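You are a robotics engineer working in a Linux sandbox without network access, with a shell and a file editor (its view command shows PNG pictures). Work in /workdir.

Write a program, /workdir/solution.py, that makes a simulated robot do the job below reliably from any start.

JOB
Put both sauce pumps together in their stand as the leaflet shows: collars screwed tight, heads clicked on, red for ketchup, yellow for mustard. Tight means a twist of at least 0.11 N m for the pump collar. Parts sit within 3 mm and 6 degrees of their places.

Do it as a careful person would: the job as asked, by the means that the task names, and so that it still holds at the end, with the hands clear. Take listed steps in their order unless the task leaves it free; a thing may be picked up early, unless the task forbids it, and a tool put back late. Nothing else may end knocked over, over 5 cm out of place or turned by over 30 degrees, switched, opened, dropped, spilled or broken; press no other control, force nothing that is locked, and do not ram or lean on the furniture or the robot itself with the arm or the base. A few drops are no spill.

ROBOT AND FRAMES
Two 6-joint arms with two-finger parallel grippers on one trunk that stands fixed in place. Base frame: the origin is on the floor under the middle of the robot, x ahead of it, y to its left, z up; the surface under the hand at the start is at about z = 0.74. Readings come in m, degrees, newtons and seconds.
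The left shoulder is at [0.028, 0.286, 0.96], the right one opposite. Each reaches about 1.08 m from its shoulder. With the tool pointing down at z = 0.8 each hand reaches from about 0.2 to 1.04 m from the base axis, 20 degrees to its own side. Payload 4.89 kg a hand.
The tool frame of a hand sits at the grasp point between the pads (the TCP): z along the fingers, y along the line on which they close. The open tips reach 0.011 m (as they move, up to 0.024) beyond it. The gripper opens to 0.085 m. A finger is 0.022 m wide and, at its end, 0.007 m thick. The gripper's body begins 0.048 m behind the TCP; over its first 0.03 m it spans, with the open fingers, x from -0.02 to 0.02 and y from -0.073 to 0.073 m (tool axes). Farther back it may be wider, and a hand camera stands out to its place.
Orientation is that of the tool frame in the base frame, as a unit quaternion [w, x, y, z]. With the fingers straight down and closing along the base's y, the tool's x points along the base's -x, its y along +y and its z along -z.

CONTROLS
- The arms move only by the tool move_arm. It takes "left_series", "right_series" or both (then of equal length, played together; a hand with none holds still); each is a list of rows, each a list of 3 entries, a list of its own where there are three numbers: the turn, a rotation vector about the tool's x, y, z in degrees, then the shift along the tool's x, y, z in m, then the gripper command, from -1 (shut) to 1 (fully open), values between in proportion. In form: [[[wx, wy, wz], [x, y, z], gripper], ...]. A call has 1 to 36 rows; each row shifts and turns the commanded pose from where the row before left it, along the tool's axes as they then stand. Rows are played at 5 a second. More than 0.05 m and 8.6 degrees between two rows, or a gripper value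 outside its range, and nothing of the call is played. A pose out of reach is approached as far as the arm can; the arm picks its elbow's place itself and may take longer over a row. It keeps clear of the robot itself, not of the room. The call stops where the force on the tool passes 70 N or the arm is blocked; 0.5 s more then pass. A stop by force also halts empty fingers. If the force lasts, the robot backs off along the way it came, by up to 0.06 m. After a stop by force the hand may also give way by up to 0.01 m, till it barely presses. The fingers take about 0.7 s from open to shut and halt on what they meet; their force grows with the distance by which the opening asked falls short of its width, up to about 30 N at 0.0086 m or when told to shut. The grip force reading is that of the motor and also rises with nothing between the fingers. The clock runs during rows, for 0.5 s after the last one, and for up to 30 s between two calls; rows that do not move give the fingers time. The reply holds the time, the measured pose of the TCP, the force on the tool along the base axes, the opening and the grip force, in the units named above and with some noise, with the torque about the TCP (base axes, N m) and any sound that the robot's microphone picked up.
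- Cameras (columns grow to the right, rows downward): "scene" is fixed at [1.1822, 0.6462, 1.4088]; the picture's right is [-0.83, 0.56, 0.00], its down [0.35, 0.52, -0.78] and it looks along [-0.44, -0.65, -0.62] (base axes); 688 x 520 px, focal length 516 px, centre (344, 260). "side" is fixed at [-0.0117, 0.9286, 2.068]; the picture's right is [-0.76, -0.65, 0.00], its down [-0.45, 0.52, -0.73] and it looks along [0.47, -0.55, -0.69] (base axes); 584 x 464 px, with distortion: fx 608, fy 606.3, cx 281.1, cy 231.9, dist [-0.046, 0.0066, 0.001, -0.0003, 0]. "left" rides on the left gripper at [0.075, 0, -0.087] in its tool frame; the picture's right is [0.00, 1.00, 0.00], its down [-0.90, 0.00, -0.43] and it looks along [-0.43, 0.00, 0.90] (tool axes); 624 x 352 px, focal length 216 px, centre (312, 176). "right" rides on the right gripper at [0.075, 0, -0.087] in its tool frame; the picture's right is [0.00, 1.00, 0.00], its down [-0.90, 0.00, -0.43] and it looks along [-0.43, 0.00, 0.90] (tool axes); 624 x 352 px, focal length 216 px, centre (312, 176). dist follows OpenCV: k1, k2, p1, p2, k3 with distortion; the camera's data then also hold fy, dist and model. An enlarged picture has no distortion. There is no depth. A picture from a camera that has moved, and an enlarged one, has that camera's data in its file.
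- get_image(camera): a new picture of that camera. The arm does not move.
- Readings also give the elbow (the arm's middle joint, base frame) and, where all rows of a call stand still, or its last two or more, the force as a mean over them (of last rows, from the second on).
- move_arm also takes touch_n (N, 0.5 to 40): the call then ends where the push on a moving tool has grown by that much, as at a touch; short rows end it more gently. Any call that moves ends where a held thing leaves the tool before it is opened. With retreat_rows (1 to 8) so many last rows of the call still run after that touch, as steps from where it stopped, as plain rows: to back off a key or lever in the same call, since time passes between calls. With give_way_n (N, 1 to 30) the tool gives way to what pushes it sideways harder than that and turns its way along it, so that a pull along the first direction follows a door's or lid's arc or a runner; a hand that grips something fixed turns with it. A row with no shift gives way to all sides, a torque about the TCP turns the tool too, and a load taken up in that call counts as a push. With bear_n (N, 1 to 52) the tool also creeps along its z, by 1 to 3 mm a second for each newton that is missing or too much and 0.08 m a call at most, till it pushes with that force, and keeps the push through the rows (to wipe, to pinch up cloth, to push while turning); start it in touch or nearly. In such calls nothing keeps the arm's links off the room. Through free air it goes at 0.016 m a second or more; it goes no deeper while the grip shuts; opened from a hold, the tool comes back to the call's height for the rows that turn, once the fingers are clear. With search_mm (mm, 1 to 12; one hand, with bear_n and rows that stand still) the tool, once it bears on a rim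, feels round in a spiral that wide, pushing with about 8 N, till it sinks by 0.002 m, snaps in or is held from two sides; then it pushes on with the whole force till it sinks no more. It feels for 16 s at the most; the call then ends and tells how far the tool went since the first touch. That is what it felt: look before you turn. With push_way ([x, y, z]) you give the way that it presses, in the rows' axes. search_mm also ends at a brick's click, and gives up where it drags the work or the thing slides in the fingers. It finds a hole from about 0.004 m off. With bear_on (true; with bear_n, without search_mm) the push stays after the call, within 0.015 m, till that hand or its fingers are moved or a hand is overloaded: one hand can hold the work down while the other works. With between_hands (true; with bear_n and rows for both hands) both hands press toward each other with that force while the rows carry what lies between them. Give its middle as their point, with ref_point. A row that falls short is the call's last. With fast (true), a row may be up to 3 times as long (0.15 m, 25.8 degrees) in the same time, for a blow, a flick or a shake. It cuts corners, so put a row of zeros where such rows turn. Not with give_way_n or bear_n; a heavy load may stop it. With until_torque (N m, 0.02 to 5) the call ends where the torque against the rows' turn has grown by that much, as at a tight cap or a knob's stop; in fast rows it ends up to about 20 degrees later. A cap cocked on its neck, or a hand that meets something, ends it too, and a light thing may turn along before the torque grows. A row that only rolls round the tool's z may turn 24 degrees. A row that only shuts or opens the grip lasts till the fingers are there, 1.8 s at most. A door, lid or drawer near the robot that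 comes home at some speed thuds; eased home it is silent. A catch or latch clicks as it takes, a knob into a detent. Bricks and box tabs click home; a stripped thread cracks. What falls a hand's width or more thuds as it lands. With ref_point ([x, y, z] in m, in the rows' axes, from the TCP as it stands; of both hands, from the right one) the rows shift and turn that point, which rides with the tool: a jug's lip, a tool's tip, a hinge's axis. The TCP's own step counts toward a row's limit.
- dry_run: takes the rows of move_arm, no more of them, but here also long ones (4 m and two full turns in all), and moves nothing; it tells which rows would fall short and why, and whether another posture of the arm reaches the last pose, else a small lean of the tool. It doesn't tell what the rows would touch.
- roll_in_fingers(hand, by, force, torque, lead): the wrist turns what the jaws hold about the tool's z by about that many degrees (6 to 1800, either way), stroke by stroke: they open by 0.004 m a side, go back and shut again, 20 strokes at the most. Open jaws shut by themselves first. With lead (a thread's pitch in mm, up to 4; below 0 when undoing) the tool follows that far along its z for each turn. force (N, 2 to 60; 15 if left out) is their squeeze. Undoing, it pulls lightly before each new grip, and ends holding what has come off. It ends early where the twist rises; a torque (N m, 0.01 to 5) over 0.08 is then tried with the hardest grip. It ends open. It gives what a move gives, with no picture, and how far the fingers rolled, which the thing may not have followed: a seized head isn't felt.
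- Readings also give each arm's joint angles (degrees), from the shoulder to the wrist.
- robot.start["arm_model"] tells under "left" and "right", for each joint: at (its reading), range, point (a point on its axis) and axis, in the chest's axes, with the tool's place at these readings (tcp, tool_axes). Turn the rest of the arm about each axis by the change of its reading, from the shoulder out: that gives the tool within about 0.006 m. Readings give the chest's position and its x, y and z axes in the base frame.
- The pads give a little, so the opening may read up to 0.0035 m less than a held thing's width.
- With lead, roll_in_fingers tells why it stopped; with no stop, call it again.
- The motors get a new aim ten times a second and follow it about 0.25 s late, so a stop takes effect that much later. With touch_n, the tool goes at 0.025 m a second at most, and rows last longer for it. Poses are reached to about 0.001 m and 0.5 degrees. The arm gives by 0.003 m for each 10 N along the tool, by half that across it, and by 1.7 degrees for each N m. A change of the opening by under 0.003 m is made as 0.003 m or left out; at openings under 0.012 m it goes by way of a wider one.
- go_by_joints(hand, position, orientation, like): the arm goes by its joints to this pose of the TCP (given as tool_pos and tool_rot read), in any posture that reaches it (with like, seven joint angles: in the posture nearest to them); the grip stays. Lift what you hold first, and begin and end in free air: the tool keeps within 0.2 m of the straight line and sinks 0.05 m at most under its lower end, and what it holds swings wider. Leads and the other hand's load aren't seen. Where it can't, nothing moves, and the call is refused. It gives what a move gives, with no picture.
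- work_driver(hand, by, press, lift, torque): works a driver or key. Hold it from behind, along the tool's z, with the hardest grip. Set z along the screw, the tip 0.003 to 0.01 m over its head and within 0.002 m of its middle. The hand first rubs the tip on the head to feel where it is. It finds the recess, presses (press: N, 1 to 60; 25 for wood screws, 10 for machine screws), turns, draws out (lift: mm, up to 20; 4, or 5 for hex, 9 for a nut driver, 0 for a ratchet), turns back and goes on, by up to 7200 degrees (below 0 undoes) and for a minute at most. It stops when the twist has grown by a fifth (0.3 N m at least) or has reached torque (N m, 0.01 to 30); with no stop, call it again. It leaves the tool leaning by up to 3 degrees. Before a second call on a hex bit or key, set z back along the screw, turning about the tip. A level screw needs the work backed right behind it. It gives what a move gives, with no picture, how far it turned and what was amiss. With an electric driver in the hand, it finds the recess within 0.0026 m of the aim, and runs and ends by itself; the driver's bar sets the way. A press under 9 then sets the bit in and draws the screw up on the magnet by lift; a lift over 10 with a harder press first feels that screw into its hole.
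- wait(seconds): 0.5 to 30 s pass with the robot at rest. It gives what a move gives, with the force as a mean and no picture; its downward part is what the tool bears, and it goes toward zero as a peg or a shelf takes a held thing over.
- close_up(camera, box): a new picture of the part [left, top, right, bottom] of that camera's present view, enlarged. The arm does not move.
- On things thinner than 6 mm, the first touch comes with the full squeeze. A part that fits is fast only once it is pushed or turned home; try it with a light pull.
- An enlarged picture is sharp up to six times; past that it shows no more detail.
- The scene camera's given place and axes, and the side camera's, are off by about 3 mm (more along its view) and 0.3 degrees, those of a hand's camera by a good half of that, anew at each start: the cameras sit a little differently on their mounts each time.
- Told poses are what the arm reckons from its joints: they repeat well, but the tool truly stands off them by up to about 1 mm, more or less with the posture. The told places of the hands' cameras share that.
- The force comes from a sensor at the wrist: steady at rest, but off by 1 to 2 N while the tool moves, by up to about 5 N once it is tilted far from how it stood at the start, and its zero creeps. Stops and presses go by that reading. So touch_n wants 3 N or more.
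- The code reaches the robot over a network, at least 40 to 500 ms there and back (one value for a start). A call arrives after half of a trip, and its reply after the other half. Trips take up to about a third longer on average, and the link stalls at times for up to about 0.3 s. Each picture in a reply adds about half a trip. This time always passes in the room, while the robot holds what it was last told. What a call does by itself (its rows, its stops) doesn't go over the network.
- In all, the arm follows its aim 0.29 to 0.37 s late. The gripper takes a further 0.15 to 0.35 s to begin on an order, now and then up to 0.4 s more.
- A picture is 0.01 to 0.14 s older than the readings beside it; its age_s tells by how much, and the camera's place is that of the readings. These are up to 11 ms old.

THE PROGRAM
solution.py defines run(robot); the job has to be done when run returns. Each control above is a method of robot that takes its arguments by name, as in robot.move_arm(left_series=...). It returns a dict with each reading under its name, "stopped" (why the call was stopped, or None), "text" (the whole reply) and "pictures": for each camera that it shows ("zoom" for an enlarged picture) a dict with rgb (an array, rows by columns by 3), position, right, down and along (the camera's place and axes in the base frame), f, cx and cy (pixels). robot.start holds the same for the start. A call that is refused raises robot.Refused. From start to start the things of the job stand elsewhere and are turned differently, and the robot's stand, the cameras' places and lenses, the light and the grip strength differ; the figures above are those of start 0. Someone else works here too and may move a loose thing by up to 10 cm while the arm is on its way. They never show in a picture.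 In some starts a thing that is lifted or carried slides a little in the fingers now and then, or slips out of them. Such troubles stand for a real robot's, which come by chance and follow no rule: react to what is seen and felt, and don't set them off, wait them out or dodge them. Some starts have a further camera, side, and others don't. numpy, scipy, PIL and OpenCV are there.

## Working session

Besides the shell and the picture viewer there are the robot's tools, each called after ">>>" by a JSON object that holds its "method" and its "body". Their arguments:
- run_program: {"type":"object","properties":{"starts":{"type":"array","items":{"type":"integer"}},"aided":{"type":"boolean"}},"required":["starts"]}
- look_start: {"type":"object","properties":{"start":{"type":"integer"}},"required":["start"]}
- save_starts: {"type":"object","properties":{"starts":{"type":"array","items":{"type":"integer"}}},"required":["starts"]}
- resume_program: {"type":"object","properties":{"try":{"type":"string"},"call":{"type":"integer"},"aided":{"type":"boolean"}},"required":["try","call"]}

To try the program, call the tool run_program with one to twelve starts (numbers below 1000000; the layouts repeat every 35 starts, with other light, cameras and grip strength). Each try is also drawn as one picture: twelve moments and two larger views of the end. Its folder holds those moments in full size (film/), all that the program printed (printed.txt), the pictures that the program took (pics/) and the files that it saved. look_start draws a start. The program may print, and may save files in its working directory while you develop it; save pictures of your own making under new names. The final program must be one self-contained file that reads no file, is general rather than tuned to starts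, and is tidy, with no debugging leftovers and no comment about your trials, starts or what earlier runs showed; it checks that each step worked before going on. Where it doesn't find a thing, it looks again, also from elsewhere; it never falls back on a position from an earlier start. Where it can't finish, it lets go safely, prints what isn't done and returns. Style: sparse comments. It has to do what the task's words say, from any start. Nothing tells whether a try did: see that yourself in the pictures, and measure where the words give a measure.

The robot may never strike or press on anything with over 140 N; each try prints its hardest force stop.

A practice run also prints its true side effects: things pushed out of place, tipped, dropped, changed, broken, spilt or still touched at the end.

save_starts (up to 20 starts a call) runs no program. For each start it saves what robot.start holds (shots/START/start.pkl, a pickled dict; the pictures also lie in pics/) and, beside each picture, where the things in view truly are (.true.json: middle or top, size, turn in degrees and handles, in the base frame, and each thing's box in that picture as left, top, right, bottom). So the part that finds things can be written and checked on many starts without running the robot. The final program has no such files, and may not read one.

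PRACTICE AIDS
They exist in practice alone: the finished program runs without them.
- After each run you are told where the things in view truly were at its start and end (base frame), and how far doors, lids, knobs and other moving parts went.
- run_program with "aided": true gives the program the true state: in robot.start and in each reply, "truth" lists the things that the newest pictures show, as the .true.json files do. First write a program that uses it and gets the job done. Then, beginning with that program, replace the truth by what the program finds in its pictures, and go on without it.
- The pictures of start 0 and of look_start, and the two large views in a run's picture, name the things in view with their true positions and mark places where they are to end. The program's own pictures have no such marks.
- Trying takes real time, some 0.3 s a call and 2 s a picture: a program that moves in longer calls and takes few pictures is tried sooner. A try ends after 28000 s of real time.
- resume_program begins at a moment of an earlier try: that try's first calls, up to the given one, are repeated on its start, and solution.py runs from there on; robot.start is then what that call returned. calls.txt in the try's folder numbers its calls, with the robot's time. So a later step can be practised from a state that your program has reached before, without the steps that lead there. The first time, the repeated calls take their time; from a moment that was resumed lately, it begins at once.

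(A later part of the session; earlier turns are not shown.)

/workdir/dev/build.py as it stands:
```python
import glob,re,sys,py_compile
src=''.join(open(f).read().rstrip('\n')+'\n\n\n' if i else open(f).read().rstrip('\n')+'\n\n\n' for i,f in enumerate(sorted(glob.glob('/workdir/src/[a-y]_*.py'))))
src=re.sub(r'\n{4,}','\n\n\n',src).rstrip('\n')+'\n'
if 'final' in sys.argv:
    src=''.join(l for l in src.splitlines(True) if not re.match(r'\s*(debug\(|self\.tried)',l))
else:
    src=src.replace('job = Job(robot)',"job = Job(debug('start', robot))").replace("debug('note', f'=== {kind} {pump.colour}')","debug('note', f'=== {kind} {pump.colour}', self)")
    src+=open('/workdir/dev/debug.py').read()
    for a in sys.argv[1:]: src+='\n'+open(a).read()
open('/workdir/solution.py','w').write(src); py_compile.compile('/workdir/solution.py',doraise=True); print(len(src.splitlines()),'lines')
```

```bash
cd /workdir; python3 dev/build.py final; python3 /tmp/lint.py; grep -n -i "debug\|truth" solution.py; awk 'length>120' solution.py | wc -l; sed -n 1,620p solution.py
```

```text
2127 lines
unused top run
undefined set()
0
"""Assembles two sauce pumps in their stand, using the hand cameras and the wrist force sensors."""
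from collections import namedtuple
from contextlib import contextmanager, suppress
from functools import lru_cache
from itertools import cycle, product

import cv2
import numpy as np
from scipy.spatial.transform import Rotation

MM = 0.001
TABLE = 0.74
OPEN = 0.085
EX, EY, UP = np.eye(3)
SIDE = {'left': 1, 'right': -1}
OTHER = {'left': 'right', 'right': 'left'}


class Trouble(Exception):
    """A step did not work."""


class Missing(Trouble):
    """A thing is not where it was thought to be."""


# ---------------------------------------------------------------- poses

def unit(v):
    v = np.asarray(v, float)
    return v / np.maximum(np.linalg.norm(v, axis=-1, keepdims=True), 1e-12)


def dot(a, b):
    return np.sum(a * b, axis=-1)


def heading(degrees):
    a = np.radians(degrees)
    return np.stack([np.cos(a), np.sin(a), np.zeros_like(a)], -1)


def bearing(v):
    return np.degrees(np.arctan2(v[..., 1], v[..., 0]))


def wrap(degrees, period=360):
    return (degrees + period / 2) % period - period / 2


def angle(a, b):
    return np.degrees(np.arccos(np.clip(dot(unit(a), unit(b)), -1, 1)))


def pose(position=(0, 0, 0), turn=(0, 0, 0)):
    """A 4x4 pose from a position and a rotation vector in degrees."""
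    T = np.eye(4)
    T[:3, :3] = Rotation.from_rotvec(turn, degrees=True).as_matrix()
    T[:3, 3] = position
    return T


def frame(position, z, x):
    """The pose whose z axis is z and whose x axis comes nearest to x."""
    position, z, x = np.broadcast_arrays(position, unit(z), x)
    x = unit(x - z * dot(z, x)[..., None])
    T = np.zeros(z.shape[:-1] + (4, 4))
    T[..., :3, :], T[..., 3, 3] = np.stack([x, np.cross(z, x), z, position], -1), 1
    return T


def spin(degrees):
    return frame(np.zeros(3), UP, heading(np.asarray(degrees, float)))


def inverse(T):
    return np.linalg.inv(T)


def apply(T, points):
    return points @ np.swapaxes(T[..., :3, :3], -1, -2) + T[..., None, :3, 3]


def at(T, x=0.0, y=0.0, z=0.0):
    return T[..., :3, :] @ np.array([x, y, z, 1.0])


def shifted(T, shift):
    T = T.copy()
    T[..., :3, 3] += shift
    return T


def turned(T, point, turn):
    """T turned about a point by a rotation vector, both in the base frame."""
    return pose(point, turn) @ shifted(T, -np.asarray(point))


def turn_between(A, B):
    return Rotation.from_matrix(A[:3, :3].T @ B[:3, :3]).as_rotvec(degrees=True)


def close(A, B, shift, turn):
    return np.linalg.norm(A[:3, 3] - B[:3, 3]) < shift and np.linalg.norm(turn_between(A, B)) < turn


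def line(A, B, step=0.04, turn=8.0):
    """Poses on the straight way from A to B, without A."""
    shift, rotvec = B[:3, 3] - A[:3, 3], turn_between(A, B)
    n = int(max(1, np.ceil(np.linalg.norm(shift) / step), np.ceil(np.linalg.norm(rotvec) / turn)))
    return [shifted(A @ pose(turn=rotvec * k / n), shift * k / n) for k in range(1, n + 1)]


# ---------------------------------------------------------------- the arms

UPPER_ARM, FOREARM, ARM_OFFSET, WRIST, HAND = 0.425, 0.3922, 0.1337, 0.1, 0.242
JOINT_LOW = np.array([-120, -60, 14, -55, 12, -170])
JOINT_HIGH = np.array([120, 100, 150, 262, 168, 170])
# How far the hand can swing before it meets the forearm, by the angle of the first wrist joint.
SWING_LIMIT = (-55, 0, 35, 110, 150, 180, 215, 262), (62, 112, 142, 144, 146, 136, 146, 135)


def shoulder(hand):
    return np.array([0.06, 0.42 * SIDE[hand], 0.96])


def joints_for(hand, T):
    """Joint angles for tool poses, and by how many degrees they stay within the safe range."""
    side, x, z = SIDE[hand], T[..., :3, 0], T[..., :3, 2]
    wrist = T[..., :3, 3] - HAND * z - shoulder(hand)
    radius = np.hypot(wrist[..., 0], wrist[..., 1])
    pan = bearing(wrist) + side * np.degrees(np.arcsin(np.minimum(ARM_OFFSET / radius, 1)))
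    out, across = heading(pan), heading(pan + 90)
    link = unit(np.cross(z, across))
    far, high = dot(wrist - WRIST * link, out), (wrist - WRIST * link)[..., 2]
    bend = (far ** 2 + high ** 2 - UPPER_ARM ** 2 - FOREARM ** 2) / (2 * UPPER_ARM * FOREARM)
    elbow = np.arccos(np.clip(bend, -1, 1))
    lift = np.arctan2(far, high) - np.arctan2(FOREARM * np.sin(elbow), UPPER_ARM + FOREARM * np.cos(elbow))
    pitch = np.arctan2(link[..., 2], dot(link, out))
    swing = np.pi / 2 + side * np.arcsin(np.clip(dot(z, across), -1, 1))
    roll = side * np.arctan2(dot(np.cross(link, x), z), -dot(link, x))
    q = np.degrees(np.stack([-side * np.radians(pan), lift, elbow, lift + elbow + pitch, swing, roll], -1))
    off_forearm = np.interp(q[..., 3], *SWING_LIMIT) - q[..., 4]
    return q, np.minimum(np.minimum(q - JOINT_LOW, JOINT_HIGH - q).min(-1), off_forearm)


def arm_at(hand, q):
    """Tool poses for joint angles, and the corners of the arm from the shoulder to the gripper."""
    side = SIDE[hand]
    out, across = heading(-side * q[..., 0]), heading(90 - side * q[..., 0])
    _, lift, elbow, wrist, swing, roll = np.moveaxis(np.radians(q)[..., None], -2, 0)
    pitch, swing, roll = wrist - lift - elbow, side * (swing - np.pi / 2), side * roll
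    first = shoulder(hand) + UPPER_ARM * (np.sin(lift) * out + np.cos(lift) * UP)
    second = first + FOREARM * (np.sin(lift + elbow) * out + np.cos(lift + elbow) * UP)
    third = second - side * ARM_OFFSET * across
    link = np.cos(pitch) * out + np.sin(pitch) * UP
    z = np.cos(swing) * np.cross(across, link) + np.sin(swing) * across
    x = -np.cos(roll) * link + np.sin(roll) * np.cross(z, link)
    fourth = third + WRIST * link
    T = np.zeros(q.shape[:-1] + (4, 4))
    T[..., :3, :] = np.stack([x, np.cross(z, x), z, fourth + HAND * z], -1)
    T[..., 3, 3] = 1
    corners = [shoulder(hand) + 0 * z, first, second, third, fourth, fourth + 0.1 * z]
    return T, np.stack(corners, -2)


def fingertip(gap):
    """How far the fingers reach beyond the TCP at this opening."""
    return -0.0329 + np.sqrt(0.0572 ** 2 - (gap / 2 - 0.0054) ** 2)


# ---------------------------------------------------------------- shapes (given in mm)

class Tube:
    def __init__(self, inner, outer, z0, z1, T=np.eye(4)):
        self.inner, self.outer, self.half = inner * MM, outer * MM, (z1 - z0) * MM / 2
        self.T = T @ pose((0, 0, (z0 + z1) * MM / 2))
        self.reach = np.hypot(self.outer, self.half)

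    def distance(self, p):
        r = np.hypot(p[..., 0], p[..., 1])
        a = np.maximum(r - self.outer, self.inner - r) if self.inner else r - self.outer
        b = np.abs(p[..., 2]) - self.half
        return np.hypot(np.maximum(a, 0), np.maximum(b, 0)) + np.minimum(np.maximum(a, b), 0)

    def blocks(self, p, way, slack):
        ends = (np.array([[-1], [1]]) * (self.half - slack) - p[:, 2]) / (way[:, 2] + 1e-12)
        t0, t1 = np.maximum(ends.min(0), 0), np.minimum(ends.max(0), 1)
        nearest = -dot(p[:, :2], way[:, :2]) / (dot(way[:, :2], way[:, :2]) + 1e-12)
        t = np.stack([t0, t1, np.clip(nearest, t0, t1)])
        r = np.hypot(p[:, 0] + t * way[:, 0], p[:, 1] + t * way[:, 1])
        hollow = self.inner + slack if self.inner else 0
        return (t0 < t1) & (r.min(0) < self.outer - slack) & (r.max(0) > hollow)

    def skin(self, step):
        heights = np.linspace(-self.half, self.half, int(np.ceil(2 * self.half / step)) + 1)
        return apply(self.T, np.vstack([around(self.outer, z, int(6 * self.outer / step) + 6) for z in heights]))


class Ball:
    def __init__(self, radius):
        self.reach = radius

    def distance(self, p):
        return np.linalg.norm(p, axis=-1) - self.reach


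class Box:
    def __init__(self, x, y, z, T=np.eye(4)):
        low, high = np.sort(np.array([x, y, z]) * MM).T
        self.half = (high - low) / 2
        self.T = T @ pose((low + high) / 2)
        self.reach = np.linalg.norm(self.half)

    def distance(self, p):
        q = np.abs(p) - self.half
        return np.linalg.norm(np.maximum(q, 0), axis=-1) + np.minimum(q.max(-1), 0)

    def blocks(self, p, way, slack):
        ends = (np.array([-1, 1])[:, None, None] * (self.half - slack) - p) / (way + 1e-12)
        return np.maximum(ends.min(0).max(1), 0) < np.minimum(ends.max(0).min(1), 1)

    def skin(self, step):
        axes = [np.linspace(-h, h, int(np.ceil(2 * h / step)) + 1) for h in self.half]
        p = np.stack(np.meshgrid(*axes), -1).reshape(-1, 3)
        return apply(self.T, p[self.distance(p) > -1e-9])


# An edge sample is a row: point, tangent, radius, weight. With a radius it stands for the outline of a
# round body about that point, which depends on where the camera is.

def edges(points, tangents, radius=0.0, weight=1.0):
    out = np.zeros((len(points), 8))
    out[:, :3], out[:, 3:6], out[:, 6], out[:, 7] = points * MM, unit(tangents), radius * MM, weight
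    return out


def outline(points, tangents, radius, weight=1.0):
    return np.vstack([edges(points, tangents, radius * side, weight) for side in (1, -1)])


def circle(r, z, weight=1.0, x=0.0, y=0.0):
    n = int(np.clip(2.5 * r, 20, 64))
    a = np.arange(n) * 360 / n
    return edges(r * heading(a) + (x, y, z), heading(a + 90), 0, weight * r * 2.5 / n)


def segment(a, b, radius=0.0, weight=1.0, step=2.5):
    a, b = np.array(a, float), np.array(b, float)
    n = max(2, int(np.linalg.norm(b - a) / step))
    points = a + (b - a) * (np.arange(n)[:, None] + 0.5) / n
    if np.any(radius):
        return outline(points, b - a, np.linspace(*np.broadcast_to(radius, 2), n), weight)
    return edges(points, b - a, 0, weight)


def wall(radius, z0, z1, weight=1.0):
    return segment((0, 0, z0), (0, 0, z1), radius, weight)


def polygon(corners, weight=1.0, step=2.5):
    return np.vstack([segment(a, b, 0, weight, step) for a, b in zip(corners, np.roll(corners, 1, 0))])


def rectangle(x, y, z, weight=1.0, step=8.0):
    return polygon(np.array([(x, y, z), (-x, y, z), (-x, -y, z), (x, -y, z)]), weight, step)


def hexagon(z):
    return 22.5 * heading(30 + 60 * np.arange(6)) + (0, 0, z)


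def coil():
    turns = np.linspace(0, 8, 153)
    points = 9.15 * heading(360 * turns) + np.outer(np.interp(turns, (0, 0.9, 7.1, 8), (0.8, 2, 48, 49.2)), UP)
    return outline(points, np.gradient(points, axis=0), 0.85, 0.5)


def sphere(r):
    k = np.arange(24)
    z = (k + 0.5) / 24
    tangents = np.sqrt(1 - z * z)[:, None] * heading(137.5 * k) + np.outer(z, UP)
    return outline(np.tile((0.0, 0.0, r), (24, 1)), tangents, r)


class Shape:
    """Solids, edges, and patches of surface: (the looks that a patch may have, the share expected, its points)."""

    def __init__(self, solids, lines, height, *patches):
        self.solids, self.edges, self.height = solids, np.vstack(lines), height * MM
        self.patches = [(names.split(), share, np.vstack(points) * MM) for names, share, *points in patches]


def around(r, z, n=8, x=0):
    return r * heading(np.arange(n) * 360 / n) + (x, 0, z)


def board_shape(side):
    rings = RINGS.values()
    solids = [Tube(inner, outer, 8, top, pose((x * MM, side * y * MM, 0))) for x, y, inner, outer, top in rings]
    rims = [circle(r, top, 1, x, side * y) for x, y, inner, outer, top in rings for r in (inner, outer)]
    return Shape([Box((-139.5, 139.5), (-121.5, 121.5), (0, 8)), *solids], [rectangle(139.5, 121.5, 8, 2), *rims], 8,
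                 ('blue green', 0.5, around(100, 8, 12)))


def leaflet_shape():
    page = frame((0, 0, 0), (-np.sqrt(3), 0, 1), -EY)
    lines = [((-w, h, 0), (w, h, 0)) for w, h in ((211, 1), (201, 9), (201, 97))]
    lines += [((x, 9, 0), (x, 97, 0)) for x in (-211, -201, -101.5, 49.5, 201, 211)]
    lines = [segment(*apply(page, np.array(ends)), step=8) for ends in lines]
    lines.append(polygon(apply(page, np.array([(59.5, 12, 0), (193.5, 12, 0), (193.5, 80, 0), (59.5, 80, 0)])), 2, 8))
    pumps = {'red': 93.5, 'yellow': 158.5}
    lines += [polygon(apply(page, around(26, 0, 12, x) + 46 * EY), 1, 7) for x in pumps.values()]
    spots = [(colour, 0.4, apply(page, around(4, 0, 4, x) + 46 * EY)) for colour, x in pumps.items()]
    return Shape([Box((-215, 215), (0, 310), (-100, 0), page)], lines, 0, *spots)


def stand_shape():
    wells = WELLS.values()
    solids = [Tube(inner, 49.4, 8, top, pose((x * MM, 0, 0)))
              for x in wells for inner, top in ((0, 42), (45.3, 47.7), (47.3, 50))]
    sides = [segment((x, 0, 15), (x, 0, 43), 49.5) for x in wells]
    rims = [circle(r, z, 1, x)
            for x in wells for r, z in ((45.3, 47.7), (47.3, 50), (48.9, 50), (49.5, 44.3), (49.5, 14.1))]
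    bands = [(colour, 0.1, around(49.9, 26, 24, x), around(49.9, 33, 24, x)) for colour, x in WELLS.items()]
    return Shape([Box((-122, 122), (-64, 64), (0, 8)), *solids], [rectangle(121.4, 63.3, 7.7, 1.5), *sides, *rims], 50,
                 *bands)


SPOUT = frame((0, 0, 14.5 * MM), EX, UP)
WELLS = {'red': -60, 'yellow': 60}
BOARDS = {'left board': 1, 'right board': -1}
# The holders on a board: their places, radii and heights.
RINGS = {'spring': (-20.5, -69.5, 11.5, 14.7, 16), 'plunger': (-20.5, 0.5, 12, 15.3, 23),
         'barrel': (-20.5, 75.5, 16, 19.3, 26), 'ball': (-95.5, -74.5, 4.5, 8, 15)}
SHAPES = {
    'jar': Shape(
        [Tube(40.5, 44, 0, 85), Tube(0, 44, 0, 3)],
        [circle(44, 85), circle(40.5, 85), circle(44, 1, 0.5), circle(40.5, 3, 0.3), wall(44, 2, 84, 0.7)], 85),
    'cover': Shape(
        [Tube(37, 40, 0, 6), Tube(14.8, 46, 6, 10), Tube(14.8, 21.5, 10, 22)],
        [circle(45.85, 10), circle(45.9, 6.4, 0.5), circle(21.4, 22), circle(21.5, 10.4, 0.7), circle(16.5, 22),
         wall(21.45, 11, 21, 0.5), circle(39.7, 0, 0.5), circle(37, 0, 0.3), circle(15, 6)], 22),
    'barrel': Shape(
        [Tube(0, 14.3, 0, 85), Tube(11, 14.3, 94, 106),
         *(Box((-19.5, 19.5), (-11.25, 11.25), (85, 94), spin(way)) for way in (0, 60, 120))],
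        [circle(14, 106), circle(12.25, 106), circle(14.3, 1, 0.7), circle(14.3, 24, 0.3), wall(14.3, 2, 84, 0.8),
         wall(14.5, 95, 105, 0.5), polygon(hexagon(94)), polygon(hexagon(85), 0.7),
         *(segment(a, b, 0, 0.7) for a, b in zip(hexagon(85), hexagon(94)))], 106),
    'ball': Shape(
        [Tube(0, 7, 2, 14)], [sphere(8), circle(5.8, 11, 2)], 16, ('glitter', 1, around(5, 8), around(2, 8, 3))),
    'spring': Shape(
        [Tube(8.4, 10, 0, 50)], [coil()], 50, ('glitter', 1, *(around(7, z, 4) for z in range(1, 50, 6)))),
    'plunger': Shape(
        [Tube(0, 10.5, 0, 14), Tube(0, 5, 14, 78)],
        [circle(10.5, 14), circle(10.5, 1), wall(10.5, 2, 13), wall(5, 15, 76), circle(5, 77), circle(4, 78)], 78,
        ('dark', 0.4, around(10.5, 7), around(8, 14))),
    'collar': Shape(
        [Tube(15, 19.5, 0, 12), Tube(5.7, 19.5, 12, 17)],
        [circle(19.6, 17), circle(19.7, 11.8), circle(19.6, 0), wall(19.8, 1, 16), circle(7.2, 17), circle(15.2, 0),
         circle(7.2, 12), circle(5.8, 13.5)], 17,
        ('dark', 0.4, around(13, 17), around(19.5, 8), around(17.3, 0))),
    'head': Shape(
        [Tube(0, 15, 0, 14), Tube(0, 16.9, 14, 22), Tube(0, 4.25, 15, 44, SPOUT)],
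        [outline(around(15.4, 20.5, 40), heading(np.arange(40) * 9 + 90), 1.5), circle(15, 0), circle(6, 0, 2),
         wall(15, 1, 10), wall((15, 16.9), 10, 20), segment((17, 0, 14.5), (34, 0, 14.5), 4.25, 1.5),
         segment((35, 0, 14), (43, 0, 8.5), 4.25, 1.5)], 22,
        ('red yellow', 0.5, around(10, 22), around(15, 6), around(10, 0), [(x, 0, 18.7) for x in (22, 27, 32)])),
    'stand': stand_shape(), 'leaflet': leaflet_shape(), **{kind: board_shape(side) for kind, side in BOARDS.items()},
}


def gripper_boxes(gap):
    tip, half = fingertip(gap) / MM, gap / MM / 2
    boxes = []
    for s in (1, -1):
        boxes += [Box((-11, 11), (s * half, s * (half + 7.5)), (tip - 38, tip - 2)),
                  Box((-9, 9), (s * half, s * (half + 7.5)), (tip - 2, tip)),
                  Box((-7, 7), (s * (half + 7.5), s * (half + 13)), (tip - 40, tip - 6)),
                  Box((-14, 14), (s * half, s * (half + 32)), (tip - 56, tip - 38))]
    wide = max(half + 33, 66)
    return boxes + [Box((-20, 20), (-wide, wide), (-100, tip - 56)), Box((-38, 38), (-38, 38), (-145, -98)),
                    Box((-56, -20), (-18, 18), (-127, -82)), Box((20, 101), (-22, 22), (-125, -84))]


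def finger_boxes(gap):
    """What the hand's own camera sees of the gripper."""
    boxes, tip, half = gripper_boxes(gap), fingertip(gap) / MM, gap / MM / 2
    links = [Box((-20, 20), (s * min(half - 1, 12), s * max(half + 33, 66)), (-100, tip - 56)) for s in (1, -1)]
    return boxes[:8] + links + [Box((-20, 20), (-20, 20), (-100, -70))]


class Thing:
    def __init__(self, kind, T, colour=None, shape=None):
        self.kind, self.T, self.colour = kind, T, colour
        self.shape = shape or SHAPES[kind]
        self.score = self.seen = 0.0

    @property
    def axis(self):
        return self.T[:3, 2]

    @property
    def middle(self):
        return at(self.T, z=self.shape.height / 2)

    @property
    def level(self):
        return abs(self.axis[2]) > 0.999

    @property
    def upright(self):
        return self.axis[2] >= 0.7

    def solids(self):
        return [(self.T @ s.T, s) for s in self.shape.solids]

    def flipped(self):
        return Thing(self.kind, self.T @ pose(UP * self.shape.height, EX * 180))


def pads(gap):
    """The outline of the finger pads as the hand's own camera sees it."""
    tip, lines = fingertip(gap) / MM, []
    for side in (1, -1):
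        inner, outer = side * gap / MM / 2, side * (gap / MM / 2 + 6.4)
        lines += [segment((9.9, inner, tip - 0.9), (9.9, outer, tip - 0.9), weight=2, step=0.7),
                  segment((7, inner, tip), (-7, inner, tip), step=1),
                  segment((-11, inner, tip - 4), (-11, inner, tip - 30), step=1),
                  segment((11, outer, tip - 4), (11, outer, tip - 12), step=1)]
    return Shape([], lines, 0)


# ---------------------------------------------------------------- seeing

MOUNT = frame((0.075, 0, -0.087), (-0.4314, 0, 0.9021), EY)


class View:
    """A hand camera's picture, with the camera's pose, the tool's pose and the picture's gradient tensor."""

    def __init__(self, picture, mount_error, gap, cast=1):
        self.rgb = np.float32(np.asarray(picture['rgb']) / cast)
        camera = self.camera(picture)
        self.eye, self.axes, self.tool = at(camera, *mount_error), camera[:3, :3].T, camera @ inverse(MOUNT)
        self.hand = [(self.tool @ box.T, box) for box in finger_boxes(gap)]
        self.f, self.centre = picture['f'], np.array([picture['cx'], picture['cy']]) - 0.5
        self.size = np.array(self.rgb.shape[1::-1])
        smooth = cv2.GaussianBlur(self.rgb, (0, 0), 0.8)
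        gx, gy = (cv2.Scharr(smooth, -1, dx, 1 - dx) / 32 for dx in (1, 0))
        self.tensor = np.dstack([(gx * gx).mean(2), (gx * gy).mean(2), (gy * gy).mean(2)])
        self.noise = 1.5 + 2.5 * np.sqrt(np.percentile(self.tensor[..., 0] + self.tensor[..., 2], 40))

    @staticmethod
    def camera(picture):
        return frame(picture['position'], picture['along'], np.array(picture['right']))

    def project(self, points):
        local = (points - self.eye) @ self.axes.T
        depth = np.maximum(local[..., 2], 1e-6)
        return self.centre + self.f * local[..., :2] / depth[..., None], depth

    def rays(self, uv):
        return np.c_[(uv - self.centre) / self.f, np.ones(len(uv))] @ self.axes

    def shows(self, uv, margin=2):
        return np.all((uv > margin) & (uv < self.size - 1 - margin), -1)

    def hidden(self, points, solids, slack):
        return blocked(points, self.eye, solids, slack)


def blocked(points, eye, solids, slack):
    out = np.zeros(len(points), bool)
    if len(points):
        middle = points.mean(0)
        spread, way = np.linalg.norm(points - middle, axis=1).max(), eye - middle
        for T, solid in solids:
            off = T[:3, 3] - middle
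            if np.linalg.norm(off - way * np.clip(off @ way / (way @ way), 0, 1)) < spread + solid.reach:
                out |= solid.blocks((points - T[:3, 3]) @ T[:3, :3], (eye - points) @ T[:3, :3], slack)
    return out


def sample(image, uv):
    uv = np.asarray(uv, np.float32)
    return cv2.remap(image, uv[..., 0], uv[..., 1], cv2.INTER_LINEAR, borderMode=cv2.BORDER_REPLICATE)


def contour(thing, view, others=(), stride=1):
    """The visible edge samples of a thing: points, pixels, picture normals, pixels per metre and weights."""
    rows = thing.shape.edges[::stride]
    points, tangents, radius = apply(thing.T, rows[:, :3]), rows[:, 3:6] @ thing.T[:3, :3].T, rows[:, 6:7]
    ray = view.eye - points
    square = ray - tangents * dot(ray, tangents)[:, None]
    lean = np.abs(radius) / np.maximum(np.linalg.norm(square, axis=1, keepdims=True), 1e-9)
    points = points + radius * np.sqrt(np.maximum(1 - lean ** 2, 0)) * unit(np.cross(tangents, ray))
    points = points + np.abs(radius) * np.minimum(lean, 1) * unit(square)
    uv, depth = view.project(points)
    facing = np.linalg.norm(np.cross(tangents, unit(ray)), axis=1)
    keep = view.shows(uv) & (lean[:, 0] < 0.9) & (facing > 0.15)
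    if thing.kind not in ('spring', 'ball'):
        keep[keep] = ~view.hidden(points[keep], thing.solids(), 0.0007)
    keep[keep] = ~view.hidden(points[keep], others, 0.0003)
    keep[keep] = ~view.hidden(points[keep], view.hand, -0.0008)
    points, uv, depth = points[keep], uv[keep], depth[keep]
    across = np.cross(points - view.eye, tangents[keep])
    across /= np.linalg.norm(across @ view.axes[:2].T, axis=1, keepdims=True) + 1e-12
    return points, uv, across @ view.axes[:2].T, across * (view.f / depth)[:, None], rows[keep, 7] * facing[keep]


class Evidence:
    """The picture edges near a thing's outline in some views, as a function of a small move of the thing."""
    PEAKS = 5

    def __init__(self, thing, views, others, span, stride=1):
        self.middle = thing.middle
        parts = [self.gather(thing, view, others, span, stride) for view in views]
        parts = [p for p in parts if p] or [(np.zeros((1, 6)), *np.zeros((2, 1, self.PEAKS)), np.zeros(1))]
        self.slope, self.where, self.strength, self.weight = (np.concatenate(p).astype(np.float32) for p in zip(*parts))
        self.seen = self.weight.sum() * stride / thing.shape.edges[:, 7].sum()

    def gather(self, thing, view, others, span, stride):
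        if not view.shows(view.project(self.middle)[0], -0.1 * view.f / np.linalg.norm(self.middle - view.eye)):
            return None
        points, uv, normal, gain, weight = contour(thing, view, others, stride)
        if len(points) < 3:
            return None
        n = int(span * np.linalg.norm(gain, axis=1).mean()) + 4
        steps = np.arange(-n, n + 1)
        t = sample(view.tensor, uv[:, None] + steps[:, None] * normal[:, None])
        nx, ny = normal.T[..., None]
        energy = np.maximum(t[..., 0] * nx * nx + 2 * t[..., 1] * nx * ny + t[..., 2] * ny * ny, 0)
        aligned = (energy / (t[..., 0] + t[..., 2] + 1e-6)) ** 4
        size = np.sqrt(energy)
        a, b, c = size[:, :-2], size[:, 1:-1], size[:, 2:]
        nearby = cv2.dilate(size.astype(np.float32), np.ones((1, 7)))
        strength = (aligned * energy / (energy + view.noise ** 2 + 0.1 * nearby ** 2))[:, 1:-1] * ((b >= a) & (b > c))
        where = steps[1:-1] + np.clip(0.5 * (a - c) / (a - 2 * b + c - 1e-9), -0.5, 0.5)
        best = np.argsort(-strength, 1)[:, :self.PEAKS]
        slope = np.hstack([gain, np.cross(points - self.middle, gain) * np.pi / 180])
        return slope, np.take_along_axis(where, best, 1), np.take_along_axis(strength, best, 1), weight

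    def tolerance(self, blur):
        return np.hypot(0.7, blur * np.linalg.norm(self.slope[:, :3], axis=1))[:, None]

    def scores(self, moves, blur):
        off = (self.where - (moves.astype(np.float32) @ self.slope.T)[..., None]) / self.tolerance(blur)
        return (self.strength * np.exp(-0.5 * off * off)).max(-1) @ self.weight / (self.weight.sum() + 1e-9)

    def climb(self, move, blur, centre, spread):
        """One reweighted least squares step, with a normal prior on the move."""
        tolerance = self.tolerance(blur)
        pull = self.strength * np.exp(-0.5 * ((self.where - (self.slope @ move)[:, None]) / tolerance) ** 2)
        mass = (pull ** 2).sum(1) + 1e-9
        aim = (pull ** 2 * self.where).sum(1) / mass
        weight = 0.1 * self.weight * pull.max(1) / tolerance[:, 0] ** 2
        A = self.slope @ spread
        normal = A.T @ (A * weight[:, None]) + np.eye(A.shape[1])
        return centre + spread @ np.linalg.solve(normal, A.T @ (weight * (aim - self.slope @ centre)))


def freedom(shift, turn, axes=np.eye(3)):
    """How far a pose may be off, as a matrix: metres along and degrees about some axes."""
    out = np.zeros((6, 6))
    out[:3, :3], out[3:, 3:] = axes * np.asarray(shift), axes * np.asarray(turn)
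    return out


def fit(thing, views, spread, others=(), tries=200, stride=1, rounds=3):
    """Moves the thing to where its edges agree best with the pictures, and scores it there."""
    rng = np.random.default_rng(0)
    size = np.linalg.norm(thing.shape.edges[:, :3] - (0, 0, thing.shape.height / 2), axis=1).mean()
    span = np.linalg.norm(spread[:3], axis=1).max() + 0.5 * size * np.radians(np.linalg.norm(spread[3:], axis=1).max())
    centre = np.zeros(6)
    for k in range(rounds):
        seen = Evidence(thing, views, others, 2 * span, stride)
        blur = max(0.25 * span, 0.0001)
        starts = [np.zeros(6)]
        if tries and k == 0:
            moves = rng.normal(size=(tries, 6)) * rng.uniform(0.3, 1.2, (tries, 1)) @ spread.T
            starts += list(moves[np.argsort(-seen.scores(moves, blur))[:4]])
        for i, move in enumerate(starts):
            for b in np.geomspace(blur, 0.0001, 7):
                move = seen.climb(move, b, centre, spread)
            starts[i] = move
        move = starts[np.argmax(seen.scores(np.array(starts), 0.0002))]
        thing.T = shifted(turned(thing.T, seen.middle, move[3:]), move[:3])
        centre, span = centre - move, min(span, 0.002)
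    thing.score, thing.seen = float(seen.scores(move[None], 0.0003)[0]), seen.seen
    return thing


def colour_cast(view):
    """What the camera makes of grey, from a picture that is mostly of the steel table."""
    pixels = view.rgb[(view.rgb.mean(2) > 0.5 * np.median(view.rgb)) & (view.rgb.max(2) < 245)] + 1
    return np.median(pixels / pixels.mean(1, keepdims=True), 0)


def find_mount_error(picture, gap):
    """Where the camera sits off its told place, in its own axes, from the look of the open fingers."""
    view = View(picture, np.zeros(3), gap)
    view.hand = []
    fingers = Thing('pads', view.tool, shape=pads(gap))
    fit(fingers, [view], freedom((0.0015, 0.0015, 0.004), 0, view.axes.T), tries=1500)
    return view.axes @ (view.tool - fingers.T)[:3, 3], fingers.score


# ---------------------------------------------------------------- finding things on the table

def rests(tilt, step=360, spins=(0,), first=0, last=360):
    """Orientations with the axis at a tilt, for all ways round."""
    return [spin(way) @ pose(turn=EY * tilt) @ spin(own) for way in range(first, last, step) for own in spins]


BOARD_TOP = TABLE + 0.008
RESTS = {
    'left board': [rests(0, 3)], 'right board': [rests(0, 3)], 'stand': [rests(0, 3, last=180), rests(0, 3, first=180)],
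    'leaflet': [rests(0, 1, first=way, last=way + 90) for way in range(-45, 315, 90)],
    'jar': [rests(0), rests(9, 36), rests(90, 8, last=180), rests(90, 8, first=180)],
```

```bash
cd /workdir; sed -n 620,1000p solution.py
```

```text
    'jar': [rests(0), rests(9, 36), rests(90, 8, last=180), rests(90, 8, first=180)],
    'cover': [rests(0), rests(6, 45), rests(180)],
    'barrel': [rests(0, 15, last=60), rests(86, 5, (0, 30), last=180), rests(86, 5, (0, 30), first=180)],
    'ball': [rests(0)],
    'spring': [rests(0, 90), rests(90, 10, (0, 90, 180, 270), first=90, last=270)],
    'plunger': [rests(0), rests(95, 6), rests(86, 6)],
    'collar': [rests(0), rests(18, 45), rests(90, 12)],
    'head': [rests(0, 15), rests(22, 60, range(0, 360, 24)), rests(82, 12, (-74, 74)), rests(180, 15)],
}
FLOORS = (*BOARDS, 'stand')
FLAT = (*FLOORS, 'leaflet')
COLOURS = {'red': (357, 22, 0.2), 'yellow': (48, 22, 0.2), 'blue': (212, 28, 0.15), 'green': (150, 32, 0.08)}


def lowest(thing):
    rows = thing.shape.edges
    upward = (rows[:, 3:6] @ thing.T[:3, :3].T)[:, 2]
    return (apply(thing.T, rows[:, :3])[:, 2] - np.abs(rows[:, 6]) * np.sqrt(1 - np.minimum(upward ** 2, 1))).min()


def body(thing):
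    return np.vstack([apply(thing.T, solid.skin(0.02)) for solid in thing.shape.solids])


def solids_of(things):
    return [solid for thing in things for solid in thing.solids()]


def distance(points, solids, limit=0.03):
    """Signed distance from points to the nearest solid; what is beyond the limit counts as the limit."""
    flat = points.reshape(-1, 3)
    out = np.full(len(flat), limit)
    low, high = flat.min(0), flat.max(0)
    for T, solid in solids:
        if np.linalg.norm(T[:3, 3] - np.clip(T[:3, 3], low, high)) < solid.reach + limit:
            local = (flat - T[:3, 3]) @ T[:3, :3]
            near = np.flatnonzero(np.einsum('ij,ij->i', local, local) < (solid.reach + limit) ** 2)
            out[near] = np.minimum(out[near], solid.distance(local[near]))
    return out.reshape(points.shape[:-1])


def looks(points, views, others):
    """The share of some points on a surface that shows each colour, is dark, or glitters as small steel does."""
    found = [np.zeros((1, 4))]
    for view in views:
        uv = view.project(points)[0]
        uv = uv[None, view.shows(uv) & ~view.hidden(points, others, 0.001) & ~view.hidden(points, view.hand, -0.001)]
        if uv.size:
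            energy = sample(view.tensor, uv)[0] @ (1, 0, 1)
            hsv = cv2.cvtColor(sample(view.rgb, uv), cv2.COLOR_RGB2HSV)[0]
            found.append(np.c_[hsv, energy / (energy + view.noise ** 2)])
    hue, saturation, value, busy = np.vstack(found).T
    tint = saturation - 12 / np.maximum(value, 1)
    out = {name: np.mean((tint > least) & (np.abs(wrap(hue - middle)) < width))
           for name, (middle, width, least) in COLOURS.items()}
    return {**out, 'dark': np.mean((tint < 0.2) & (value < 130)), 'glitter': (busy.mean() / 0.75) ** 2}


def judge(thing, views, others):
    """The edge score, lowered where little was seen, the surface looks wrong or the mirror image fits better."""
    score = thing.score * thing.seen / (thing.seen + 0.15)
    for twin in set(BOARDS) - {thing.kind} if thing.kind in BOARDS else ():
        score *= 0.5 if fit(Thing(twin, thing.T), views, leeway(thing), others, 0, 2, 1).score > thing.score else 1
    for names, expected, points in thing.shape.patches:
        shiny = names == ['glitter']
        share = looks(apply(thing.T, points), views, others if shiny else others + thing.solids())
        thing.colour = max(names, key=share.get)
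        score *= np.clip(share[thing.colour] / expected, 0.25, 2 if shiny else 1)
    return score


def leeway(thing):
    """How far a roughly known pose of a resting thing may be off."""
    if thing.kind in FLAT:
        return freedom((0.003, 0.003, 0.0005), (0, 0, 2))
    return freedom((0.002, 0.002, 0.0007), (1, 1, 5)) if thing.level else freedom(0.002, 5)


def refit(thing, views, spread, others, slides, stride=1):
    """Long parts also match, less well, when slid or spun along themselves: tries those poses too."""
    steps = np.arange(-5, 6) if slides else np.zeros(1)
    if thing.kind == 'spring':
        moves = [(0.00185 * k, 90 * k) for k in steps] if slides else [(0, turn) for turn in range(0, 360, 45)]
    elif thing.kind in ('barrel', 'plunger'):
        moves = [(0.0025 * k, turn) for k in steps[::2] for turn in ((0, 20, 40) if thing.kind == 'barrel' else (0,))]
    else:
        return thing
    tries = [Thing(thing.kind, thing.T @ pose(UP * slide, UP * turn)) for slide, turn in [(0, 0)] + moves]
    thing.T = max(tries, key=lambda t: judge(fit(t, views, spread * 0.5, others, 0, stride, 1), views, others)).T
    return fit(thing, views, spread, others, 600)


class Search:
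    """Casts the picture edges of all views onto level planes, where edges that lie in a plane add up."""
    CELL, RISE, PAD = 0.002, 0.004, 130

    def __init__(self, views, low, high):
        self.views, self.low = views, np.array(low)
        self.cells = np.ceil((np.array(high) - low) / self.CELL).astype(int)
        self.rays = [self.edge_rays(view) for view in views]
        self.planes = {}
        above = dict(rgb=np.zeros((400, 400, 3)), position=UP * 10, along=-UP, right=EX, f=4000, cx=200, cy=200)
        self.above = View(above, np.zeros(3), OPEN)
        self.above.hand = []

    @staticmethod
    def edge_rays(view):
        xx, xy, yy = np.moveaxis(view.tensor, -1, 0)
        turn, energy = 0.5 * np.arctan2(2 * xy, xx - yy), np.hypot(2 * xy, xx - yy)
        normal = np.dstack([np.cos(turn), np.sin(turn)])
        uv = np.dstack(np.meshgrid(*map(np.arange, view.size))).astype(np.float32)
        strength = energy / (energy + view.noise ** 2 + 0.1 * cv2.dilate(energy, np.ones((7, 7))))
        keep = (energy >= sample(energy, uv + normal)) & (energy > sample(energy, uv - normal)) & (strength > 0.35)
        rays = view.rays(uv[keep])
        across = np.cross(rays, np.c_[-normal[keep][:, 1], normal[keep][:, 0]] @ view.axes[:2])
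        rays = rays / -np.minimum(rays[:, 2:], -0.2)
        weight = strength[keep] * np.exp(2j * np.arctan2(across[:, 1], across[:, 0])) / view.f
        keep = ~view.hidden(view.eye + rays * (view.eye[2] - TABLE), view.hand, -0.002)
        return rays[keep], weight[keep]

    def explain(self, thing):
        """Takes the edges of a known thing out of the search."""
        solids = thing.solids()[1 if thing.kind in FLOORS else 0:]
        for i, (view, (rays, weight)) in enumerate(zip(self.views, self.rays)):
            keep = ~view.hidden(view.eye + rays * (view.eye[2] - TABLE), solids, -0.0012)
            self.rays[i] = rays[keep], weight[keep]
        self.planes = {}

    def plane(self, level):
        if level not in self.planes:
            size = self.cells + 2 * self.PAD
            field, cover = np.zeros(size.prod(), complex), np.zeros(size, np.float32)
            for view, (rays, weight) in zip(self.views, self.rays):
                drop = view.eye[2] - TABLE - level * self.RISE
                cell = np.rint(((view.eye + rays * drop)[:, :2] - self.low) / self.CELL).astype(int) + self.PAD
                keep = np.all((cell >= 0) & (cell < size), 1)
                np.add.at(field, cell[keep] @ (size[1], 1), weight[keep] * drop / self.CELL)
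                corners = view.rays(np.array([(0, 0), (1, 0), (1, 1), (0, 1)]) * view.size)
                corners = view.eye + corners * drop / -np.minimum(corners[:, 2:], -0.2)
                corners = (corners[:, :2] - self.low) / self.CELL
                cover += cv2.fillConvexPoly(np.zeros(size, np.uint8), np.int32(corners[:, ::-1] + self.PAD), 1)
            field = cv2.GaussianBlur(np.float32(np.dstack([field.real, field.imag]).reshape(*size, 2)), (0, 0), 0.75)
            field *= (2 / (cover + 0.7))[..., None]
            field *= 100 / np.maximum(np.hypot(field[..., 0], field[..., 1]), 1)[..., None]
            turns = np.arange(8) * np.pi / 4
            self.planes[level] = [np.int8(field[..., 0] * np.cos(a) + field[..., 1] * np.sin(a)) for a in turns]
        return self.planes[level]

    def match(self, thing):
        """The coarse score of a thing, as it is posed over the origin, for every cell."""
        points, _, _, across, weight = contour(thing, self.above)
        cells = np.rint(points[:, :2] / self.CELL).astype(int) + self.PAD
        levels = np.rint((points[:, 2] - TABLE) / self.RISE).astype(int)
        turns = np.rint(bearing(across) / 22.5).astype(int) % 8
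        total = np.zeros(self.cells, np.int16)
        picks = np.searchsorted(np.cumsum(weight), (np.arange(64) + 0.5) / 64 * weight.sum())
        for k in picks:
            (i, j), (n, m) = cells[k], self.cells
            total += self.plane(levels[k])[turns[k]][i:i + n, j:j + m]
        return total

    def guesses(self, kind, count, boards):
        """The most likely poses of a kind of thing, for each way in which it may rest."""
        grid = self.low + self.CELL * np.moveaxis(np.indices(self.cells), 0, -1)
        off_board = np.full(self.cells, 1.0)
        for board in boards:
            local = (grid - board.T[:2, 3]) @ board.T[:2, :2]
            off_board = np.minimum(off_board, (np.abs(local) - board.shape.solids[0].half[:2]).max(-1))
        out = [Thing(kind, board.T @ pose(np.array([RINGS[kind][0], RINGS[kind][1] * BOARDS[board.kind], 8]) * MM))
               for board in boards if kind in ('barrel', 'spring', 'plunger') and board.kind in BOARDS]
        for family in RESTS[kind]:
            best, which, poses = np.zeros(self.cells, np.int16), np.zeros(self.cells, np.int16), []
            slack = 0.004 if Thing(kind, family[0]).level else 0.03
            floors = [(TABLE, True)] if kind in FLAT else [(TABLE, off_board > -slack), (BOARD_TOP, off_board < slack)]
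            for turn in family:
                thing = Thing(kind, turn)
                resting = shifted(turn, -thing.middle * (1, 1, 0) - UP * (0 if kind in FLAT else lowest(thing)))
                for floor, allowed in floors:
                    poses.append(shifted(resting, UP * floor))
                    total = self.match(Thing(kind, poses[-1])) * allowed
                    which[total > best] = len(poses) - 1
                    np.maximum(best, total, out=best)
            peaks = np.argwhere((best == cv2.dilate(best, np.ones((7, 7)))) & (best > 500))
            for i, j in peaks[np.argsort(-best[tuple(peaks.T)])[:count]]:
                out.append(Thing(kind, shifted(poses[which[i, j]], (*grid[i, j], 0))))
        return out

    def confirms(self, thing, others):
        """Whether a known thing is still at its place."""
        trial = fit(Thing(thing.kind, thing.T), self.views, leeway(thing), others, 100, 2, 2)
        there = judge(trial, self.views, others) > max(0.15, 0.65 * thing.score * (thing.kind not in FLAT))
        thing.T = trial.T if there else thing.T
        return there

    def find(self, kind, count, known, credit):
        """Up to so many things of a kind that keep out of the known ones and of each other."""
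        others, floors, found = solids_of(known), [thing for thing in known if thing.kind in FLOORS], []

        def worth(thing):
            astray = kind not in FLAT and distance(thing.middle, solids_of(floors), 0.2) > 0.13
            return judge(thing, self.views, others) * credit(thing) * (0.75 if astray else 1)

        guesses = self.guesses(kind, count + (1 if kind in FLAT else 3), floors)
        guesses.sort(key=lambda t: -worth(fit(t, self.views, leeway(t), others, 100, 2, 2)))
        guesses = guesses[:count + 3]
        for thing in guesses:
            thing.score = worth(refit(thing, self.views, leeway(thing), others, not thing.upright, 2))
        for thing in sorted(guesses, key=lambda t: -t.score):
            points = apply(thing.T, thing.shape.edges[:, :3])
            apart = all(np.linalg.norm(thing.middle - t.middle) > 0.016 for t in found + floors * (kind in FLOORS))
            inside = np.mean(distance(points, others + solids_of(found)) < -0.002)
            if len(found) < count and thing.score > 0.15 and apart and inside < 0.1:
                found.append(thing)
        for thing in found:
            self.explain(thing)
        return found


# ---------------------------------------------------------------- keeping clear

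ROOM_SIDE = 0.8
FLOOR_CREDIT = 0.005    # the fingers may come this much nearer to a floor than to other things
BALL_AT = np.r_[0.3:1:5j, 2:3:10j, 4, 5.33:7:6j, 7.33:8:3j]
BALL_RADII = np.interp(BALL_AT, (0, 2, 2.3, 2.9, 3, 4, 5, 7, 7.5), (65, 68, 50, 48, 56, 45, 56, 58, 45)) * MM
BALL_WEIGHTS = np.maximum(1 - np.abs(BALL_AT[:, None] - np.arange(9)), 0)


def arm_balls(hand, T):
    """The middles of balls that cover the arm at these tool poses."""
    corners = arm_at(hand, joints_for(hand, T)[0])[1]
    upper = corners[..., :2, :] + corners[..., 3:4, :] - corners[..., 2:3, :]
    stub = corners[..., 2:3, :] + 0.05 * unit(corners[..., 2:3, :] - corners[..., 1:2, :])
    return BALL_WEIGHTS @ np.concatenate([upper, corners[..., 1:3, :], stub, corners[..., 2:, :]], -2)


def hand_solids(T, gap):
    return [(T @ solid.T, solid) for solid in gripper_boxes(gap) + [Tube(0, 42, -290, -145)]]


def arm_solids(hand, T, gap):
    return hand_solids(T, gap) + [(pose(p), Ball(r)) for p, r in zip(arm_balls(hand, T), BALL_RADII)]


@lru_cache(None)
def hand_skin(gap_mm, step):
    return np.vstack([box.skin(step if k < 8 else 1.7 * step) for k, box in enumerate(gripper_boxes(gap_mm * MM))])


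def skin(gap, step=0.006):
    return hand_skin(round(gap / MM), step)


def clearance(hand, poses, points, solids, side=ROOM_SIDE, floor=TABLE - FLOOR_CREDIT):
    """For each tool pose, how near the arm and some points that ride with the tool come to anything."""
    out = []
    for p, radii, limit in ((apply(poses, points), 0, 0.03), (arm_balls(hand, poses), BALL_RADII, 0.1)):
        room = np.minimum(p[..., 2] - floor, side - np.abs(p[..., 1]))
        out.append((np.minimum(distance(p, solids, limit), room) - radii).min(-1))
    return np.minimum(*out)


def sweep(T, way, steps):
    return np.array([shifted(T, way * s) for s in steps])


def drawn_back(T, *steps):
    return sweep(T, -T[:3, 2], steps)


def joint_line(hand, A, B, step=0.045, turn=8.0):
    """Tool poses on the way from A to B that is straight in the joints, without A."""
    first, last = joints_for(hand, A)[0], joints_for(hand, B)[0]
    share = np.linspace(0, 1, 61)
    fine = arm_at(hand, first + np.outer(share, last - first))[0]
    turns = np.degrees(Rotation.from_matrix(np.swapaxes(fine[:-1, :3, :3], 1, 2) @ fine[1:, :3, :3]).magnitude())
    shifts = np.linalg.norm(np.diff(fine[:, :3, 3], axis=0), axis=1)
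    effort = np.r_[0, np.cumsum(np.maximum(shifts / step, turns / turn) + 1e-9)]
    share = np.interp(np.linspace(0, effort[-1], int(effort[-1]) + 2)[1:], effort, share)
    return arm_at(hand, first + np.outer(share, last - first))[0]


def raised(hand, T, rise):
    """A pose higher by so much, drawn in toward the shoulder where it would be out of reach."""
    inward = unit((shoulder(hand) - T[:3, 3]) * (1, 1, 0))
    poses = sweep(shifted(T, UP * rise), inward, np.arange(0, 0.3, 0.01))
    within = np.flatnonzero(joints_for(hand, poses)[1] > 0)
    return poses[within[0]] if len(within) else None


def strain(hand, *poses):
    """A cost for poses near the ends of the joints' ranges; infinite beyond them."""
    margin = np.min([joints_for(hand, T)[1] for T in poses], 0)
    return np.where(margin > 0, np.maximum(1 - margin / 15, 0) ** 2 * 1.5, np.inf)


def travel(hand, A, B):
    return np.abs(joints_for(hand, A)[0] - joints_for(hand, B)[0]).max(-1) / 360


def cheapest(costs, extra, patience=60):
    """The best of some options, where each has a known cost and a further one that is slow to work out."""
    best, which, misses = np.inf, None, 0
    for k in np.argsort(costs):
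        if not costs[k] < best - 0.05 or misses > patience:
            break
        total = costs[k] + extra(k)
        misses += best < np.inf
        if total < best:
            best, which = total, k
    return best, which


# ---------------------------------------------------------------- grasps and seats

# Where a part may be gripped: its width there, that stretch of its axis, the lowest that a finger may reach, the leans
# of the tool, the step round the axis, and the grip's place off the axis, along and across the way the fingers close.
Zone = namedtuple('Zone', 'width bottom top lowest leans step along aside', defaults=(0, (), 15, 0, 0))
ZONES = {
    'jar': [Zone(4.6, 50, 85, 60, (0, 10, 20, 35, 50), along=r) for r in (42.25, -42.25)],
    'cover': [Zone(43, 10.5, 22, 11.5, (0, 10, 20, 30)), *(Zone(36, 6, 10, along=r) for r in (28, -28))],
    'barrel': [Zone(39, 85, 94, 74, (0, 15, 30, 45), 60), Zone(28.6, 5, 84, 38, (45, 55, 65, 75, 87))],
    'ball': [Zone(16, 4, 12, -3, (0, 10, 20, 30), aside=aside) for aside in (0, 4, -4, 7, -7)],
    'spring': [Zone(20, 2, 50, 21, (0, 15, 30, 45, 55, 65, 75, 90))],
    'plunger': [Zone(10, 25, 78, 28, (0, 15, 30, 45, 55, 65, 75, 85, 95)), Zone(21, 1, 14)],
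    'collar': [Zone(39, 1, 17, 1.5, (0, 10, 20, 30, 45))],
    'head': [Zone(33.6, 12, 22, 4.5, (0, 10, 20, 30, 45, 60, 75)), Zone(30, 0, 9.5)],
}
# Long parts may also be moved by their ends: how far the fingers then reach past the axis, and how far they are off it.
END_GRIPS = {'plunger': ((2, 3.5, 6), (0,)), 'spring': ((0, 3, 6, 8), (0, 3, -3))}
Grip = namedtuple('Grip', 'G width cost step')
BULKY = ('leaflet', 'jar', 'barrel', 'cover')
LYING = {'barrel': 86, 'spring': 90, 'plunger': 94}
# In the leaflet's order: what a part goes onto, its height there, the height of the mouth that it enters,
# and the height that the fingers must stay above.
Seat = namedtuple('Seat', 'base height mouth ledge')
SEATS = {
    'jar': Seat('stand', 8, 50, 50),
    'cover': Seat('jar', 79, 85, 85),
    'barrel': Seat('cover', -63, 22, 22),
    'ball': Seat('barrel', 5, 106, 106),
    'spring': Seat('barrel', 23, 106, 106),
    'plunger': Seat('barrel', 73, 106, 106),
    'collar': Seat('barrel', 100.5, 151, 94),
    'head': Seat('plunger', 67, 78, 40),
}
HOVER, ABOVE_MOUTH, BACK_OFF, PASS_OPENING = 0.07, 0.014, 0.06, 0.014
# Poses between the arms in which a part may be handed over.
MEETINGS = frame(np.random.default_rng(2).uniform((0.58, -0.12, 0.98), (0.8, 0.12, 1.12), (6000, 3)),
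                 *np.random.default_rng(3).normal(size=(2, 6000, 3)))
# The holding hand takes the cover's boss and the barrel's hexagon together: its lean, the height over the cover's foot
# at which it points, how far short of that it stays, and a cost.
HOLDS = ((79, 0.0248, 0.0125, 0), (72, 0.0235, 0.0165, 1))
HOLD_AWAY, HOLD_OPENING, HOLD_WIDTH = 0.08, 0.062, 0.044
# The turning hand swings about a point between its pads that lies on the pump's axis.
TURN_HEIGHT, TURN_PIVOT, TURN_AWAY, TURN_OPENING, TURN_WIDTH, STROKE_STEP = 0.0475, 0.0185, 0.055, 0.05, 0.039, 8


def finger_low(G, width):
    """The height on a part that the fingers reach down to, for a tool pose in the part's frame."""
    return apply(G, np.array([(x, 0, fingertip(width)) for x in (-0.011, 0.011)]))[..., 2].min(-1)


def drop_for(kind, G, width):
    return np.maximum((SEATS[kind].ledge + 1.5 - SEATS[kind].height) * MM - finger_low(G, width), 0)


@lru_cache(None)
def grips_for(kind, direct):
    """Ways to hold a part, but for the turn about its axis. Only direct ones let it be put on its pump."""
    out = []
    for zone in ZONES[kind]:
        width, length, stretch = zone.width * MM, zone.top - zone.bottom, np.arange(zone.bottom + 0.25, zone.top, 0.5)
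        leans, lows = zone.leans, np.arange(zone.lowest, zone.top - 4, 1.5 if length < 20 else 5)
        if not direct:
            leans, lows = range(0, 181, 15), np.arange(zone.bottom - 10, zone.top + 10, 4 if length < 20 else 9)
        for lean in sorted({sign * lean for lean in leans for sign in (1, -1)}):
            c, s = np.cos(np.radians(lean)), np.sin(np.radians(lean))
            for reach in (2, 4, 6, 9) if lean % 180 else (6,):
                for height in lows + reach * c + 11 * abs(s):
                    across, depth = (stretch - height) * s, reach + (stretch - height) * c
                    touched = depth[(np.abs(across) < 9.5) & (depth > 1) & (depth < 30)]
```

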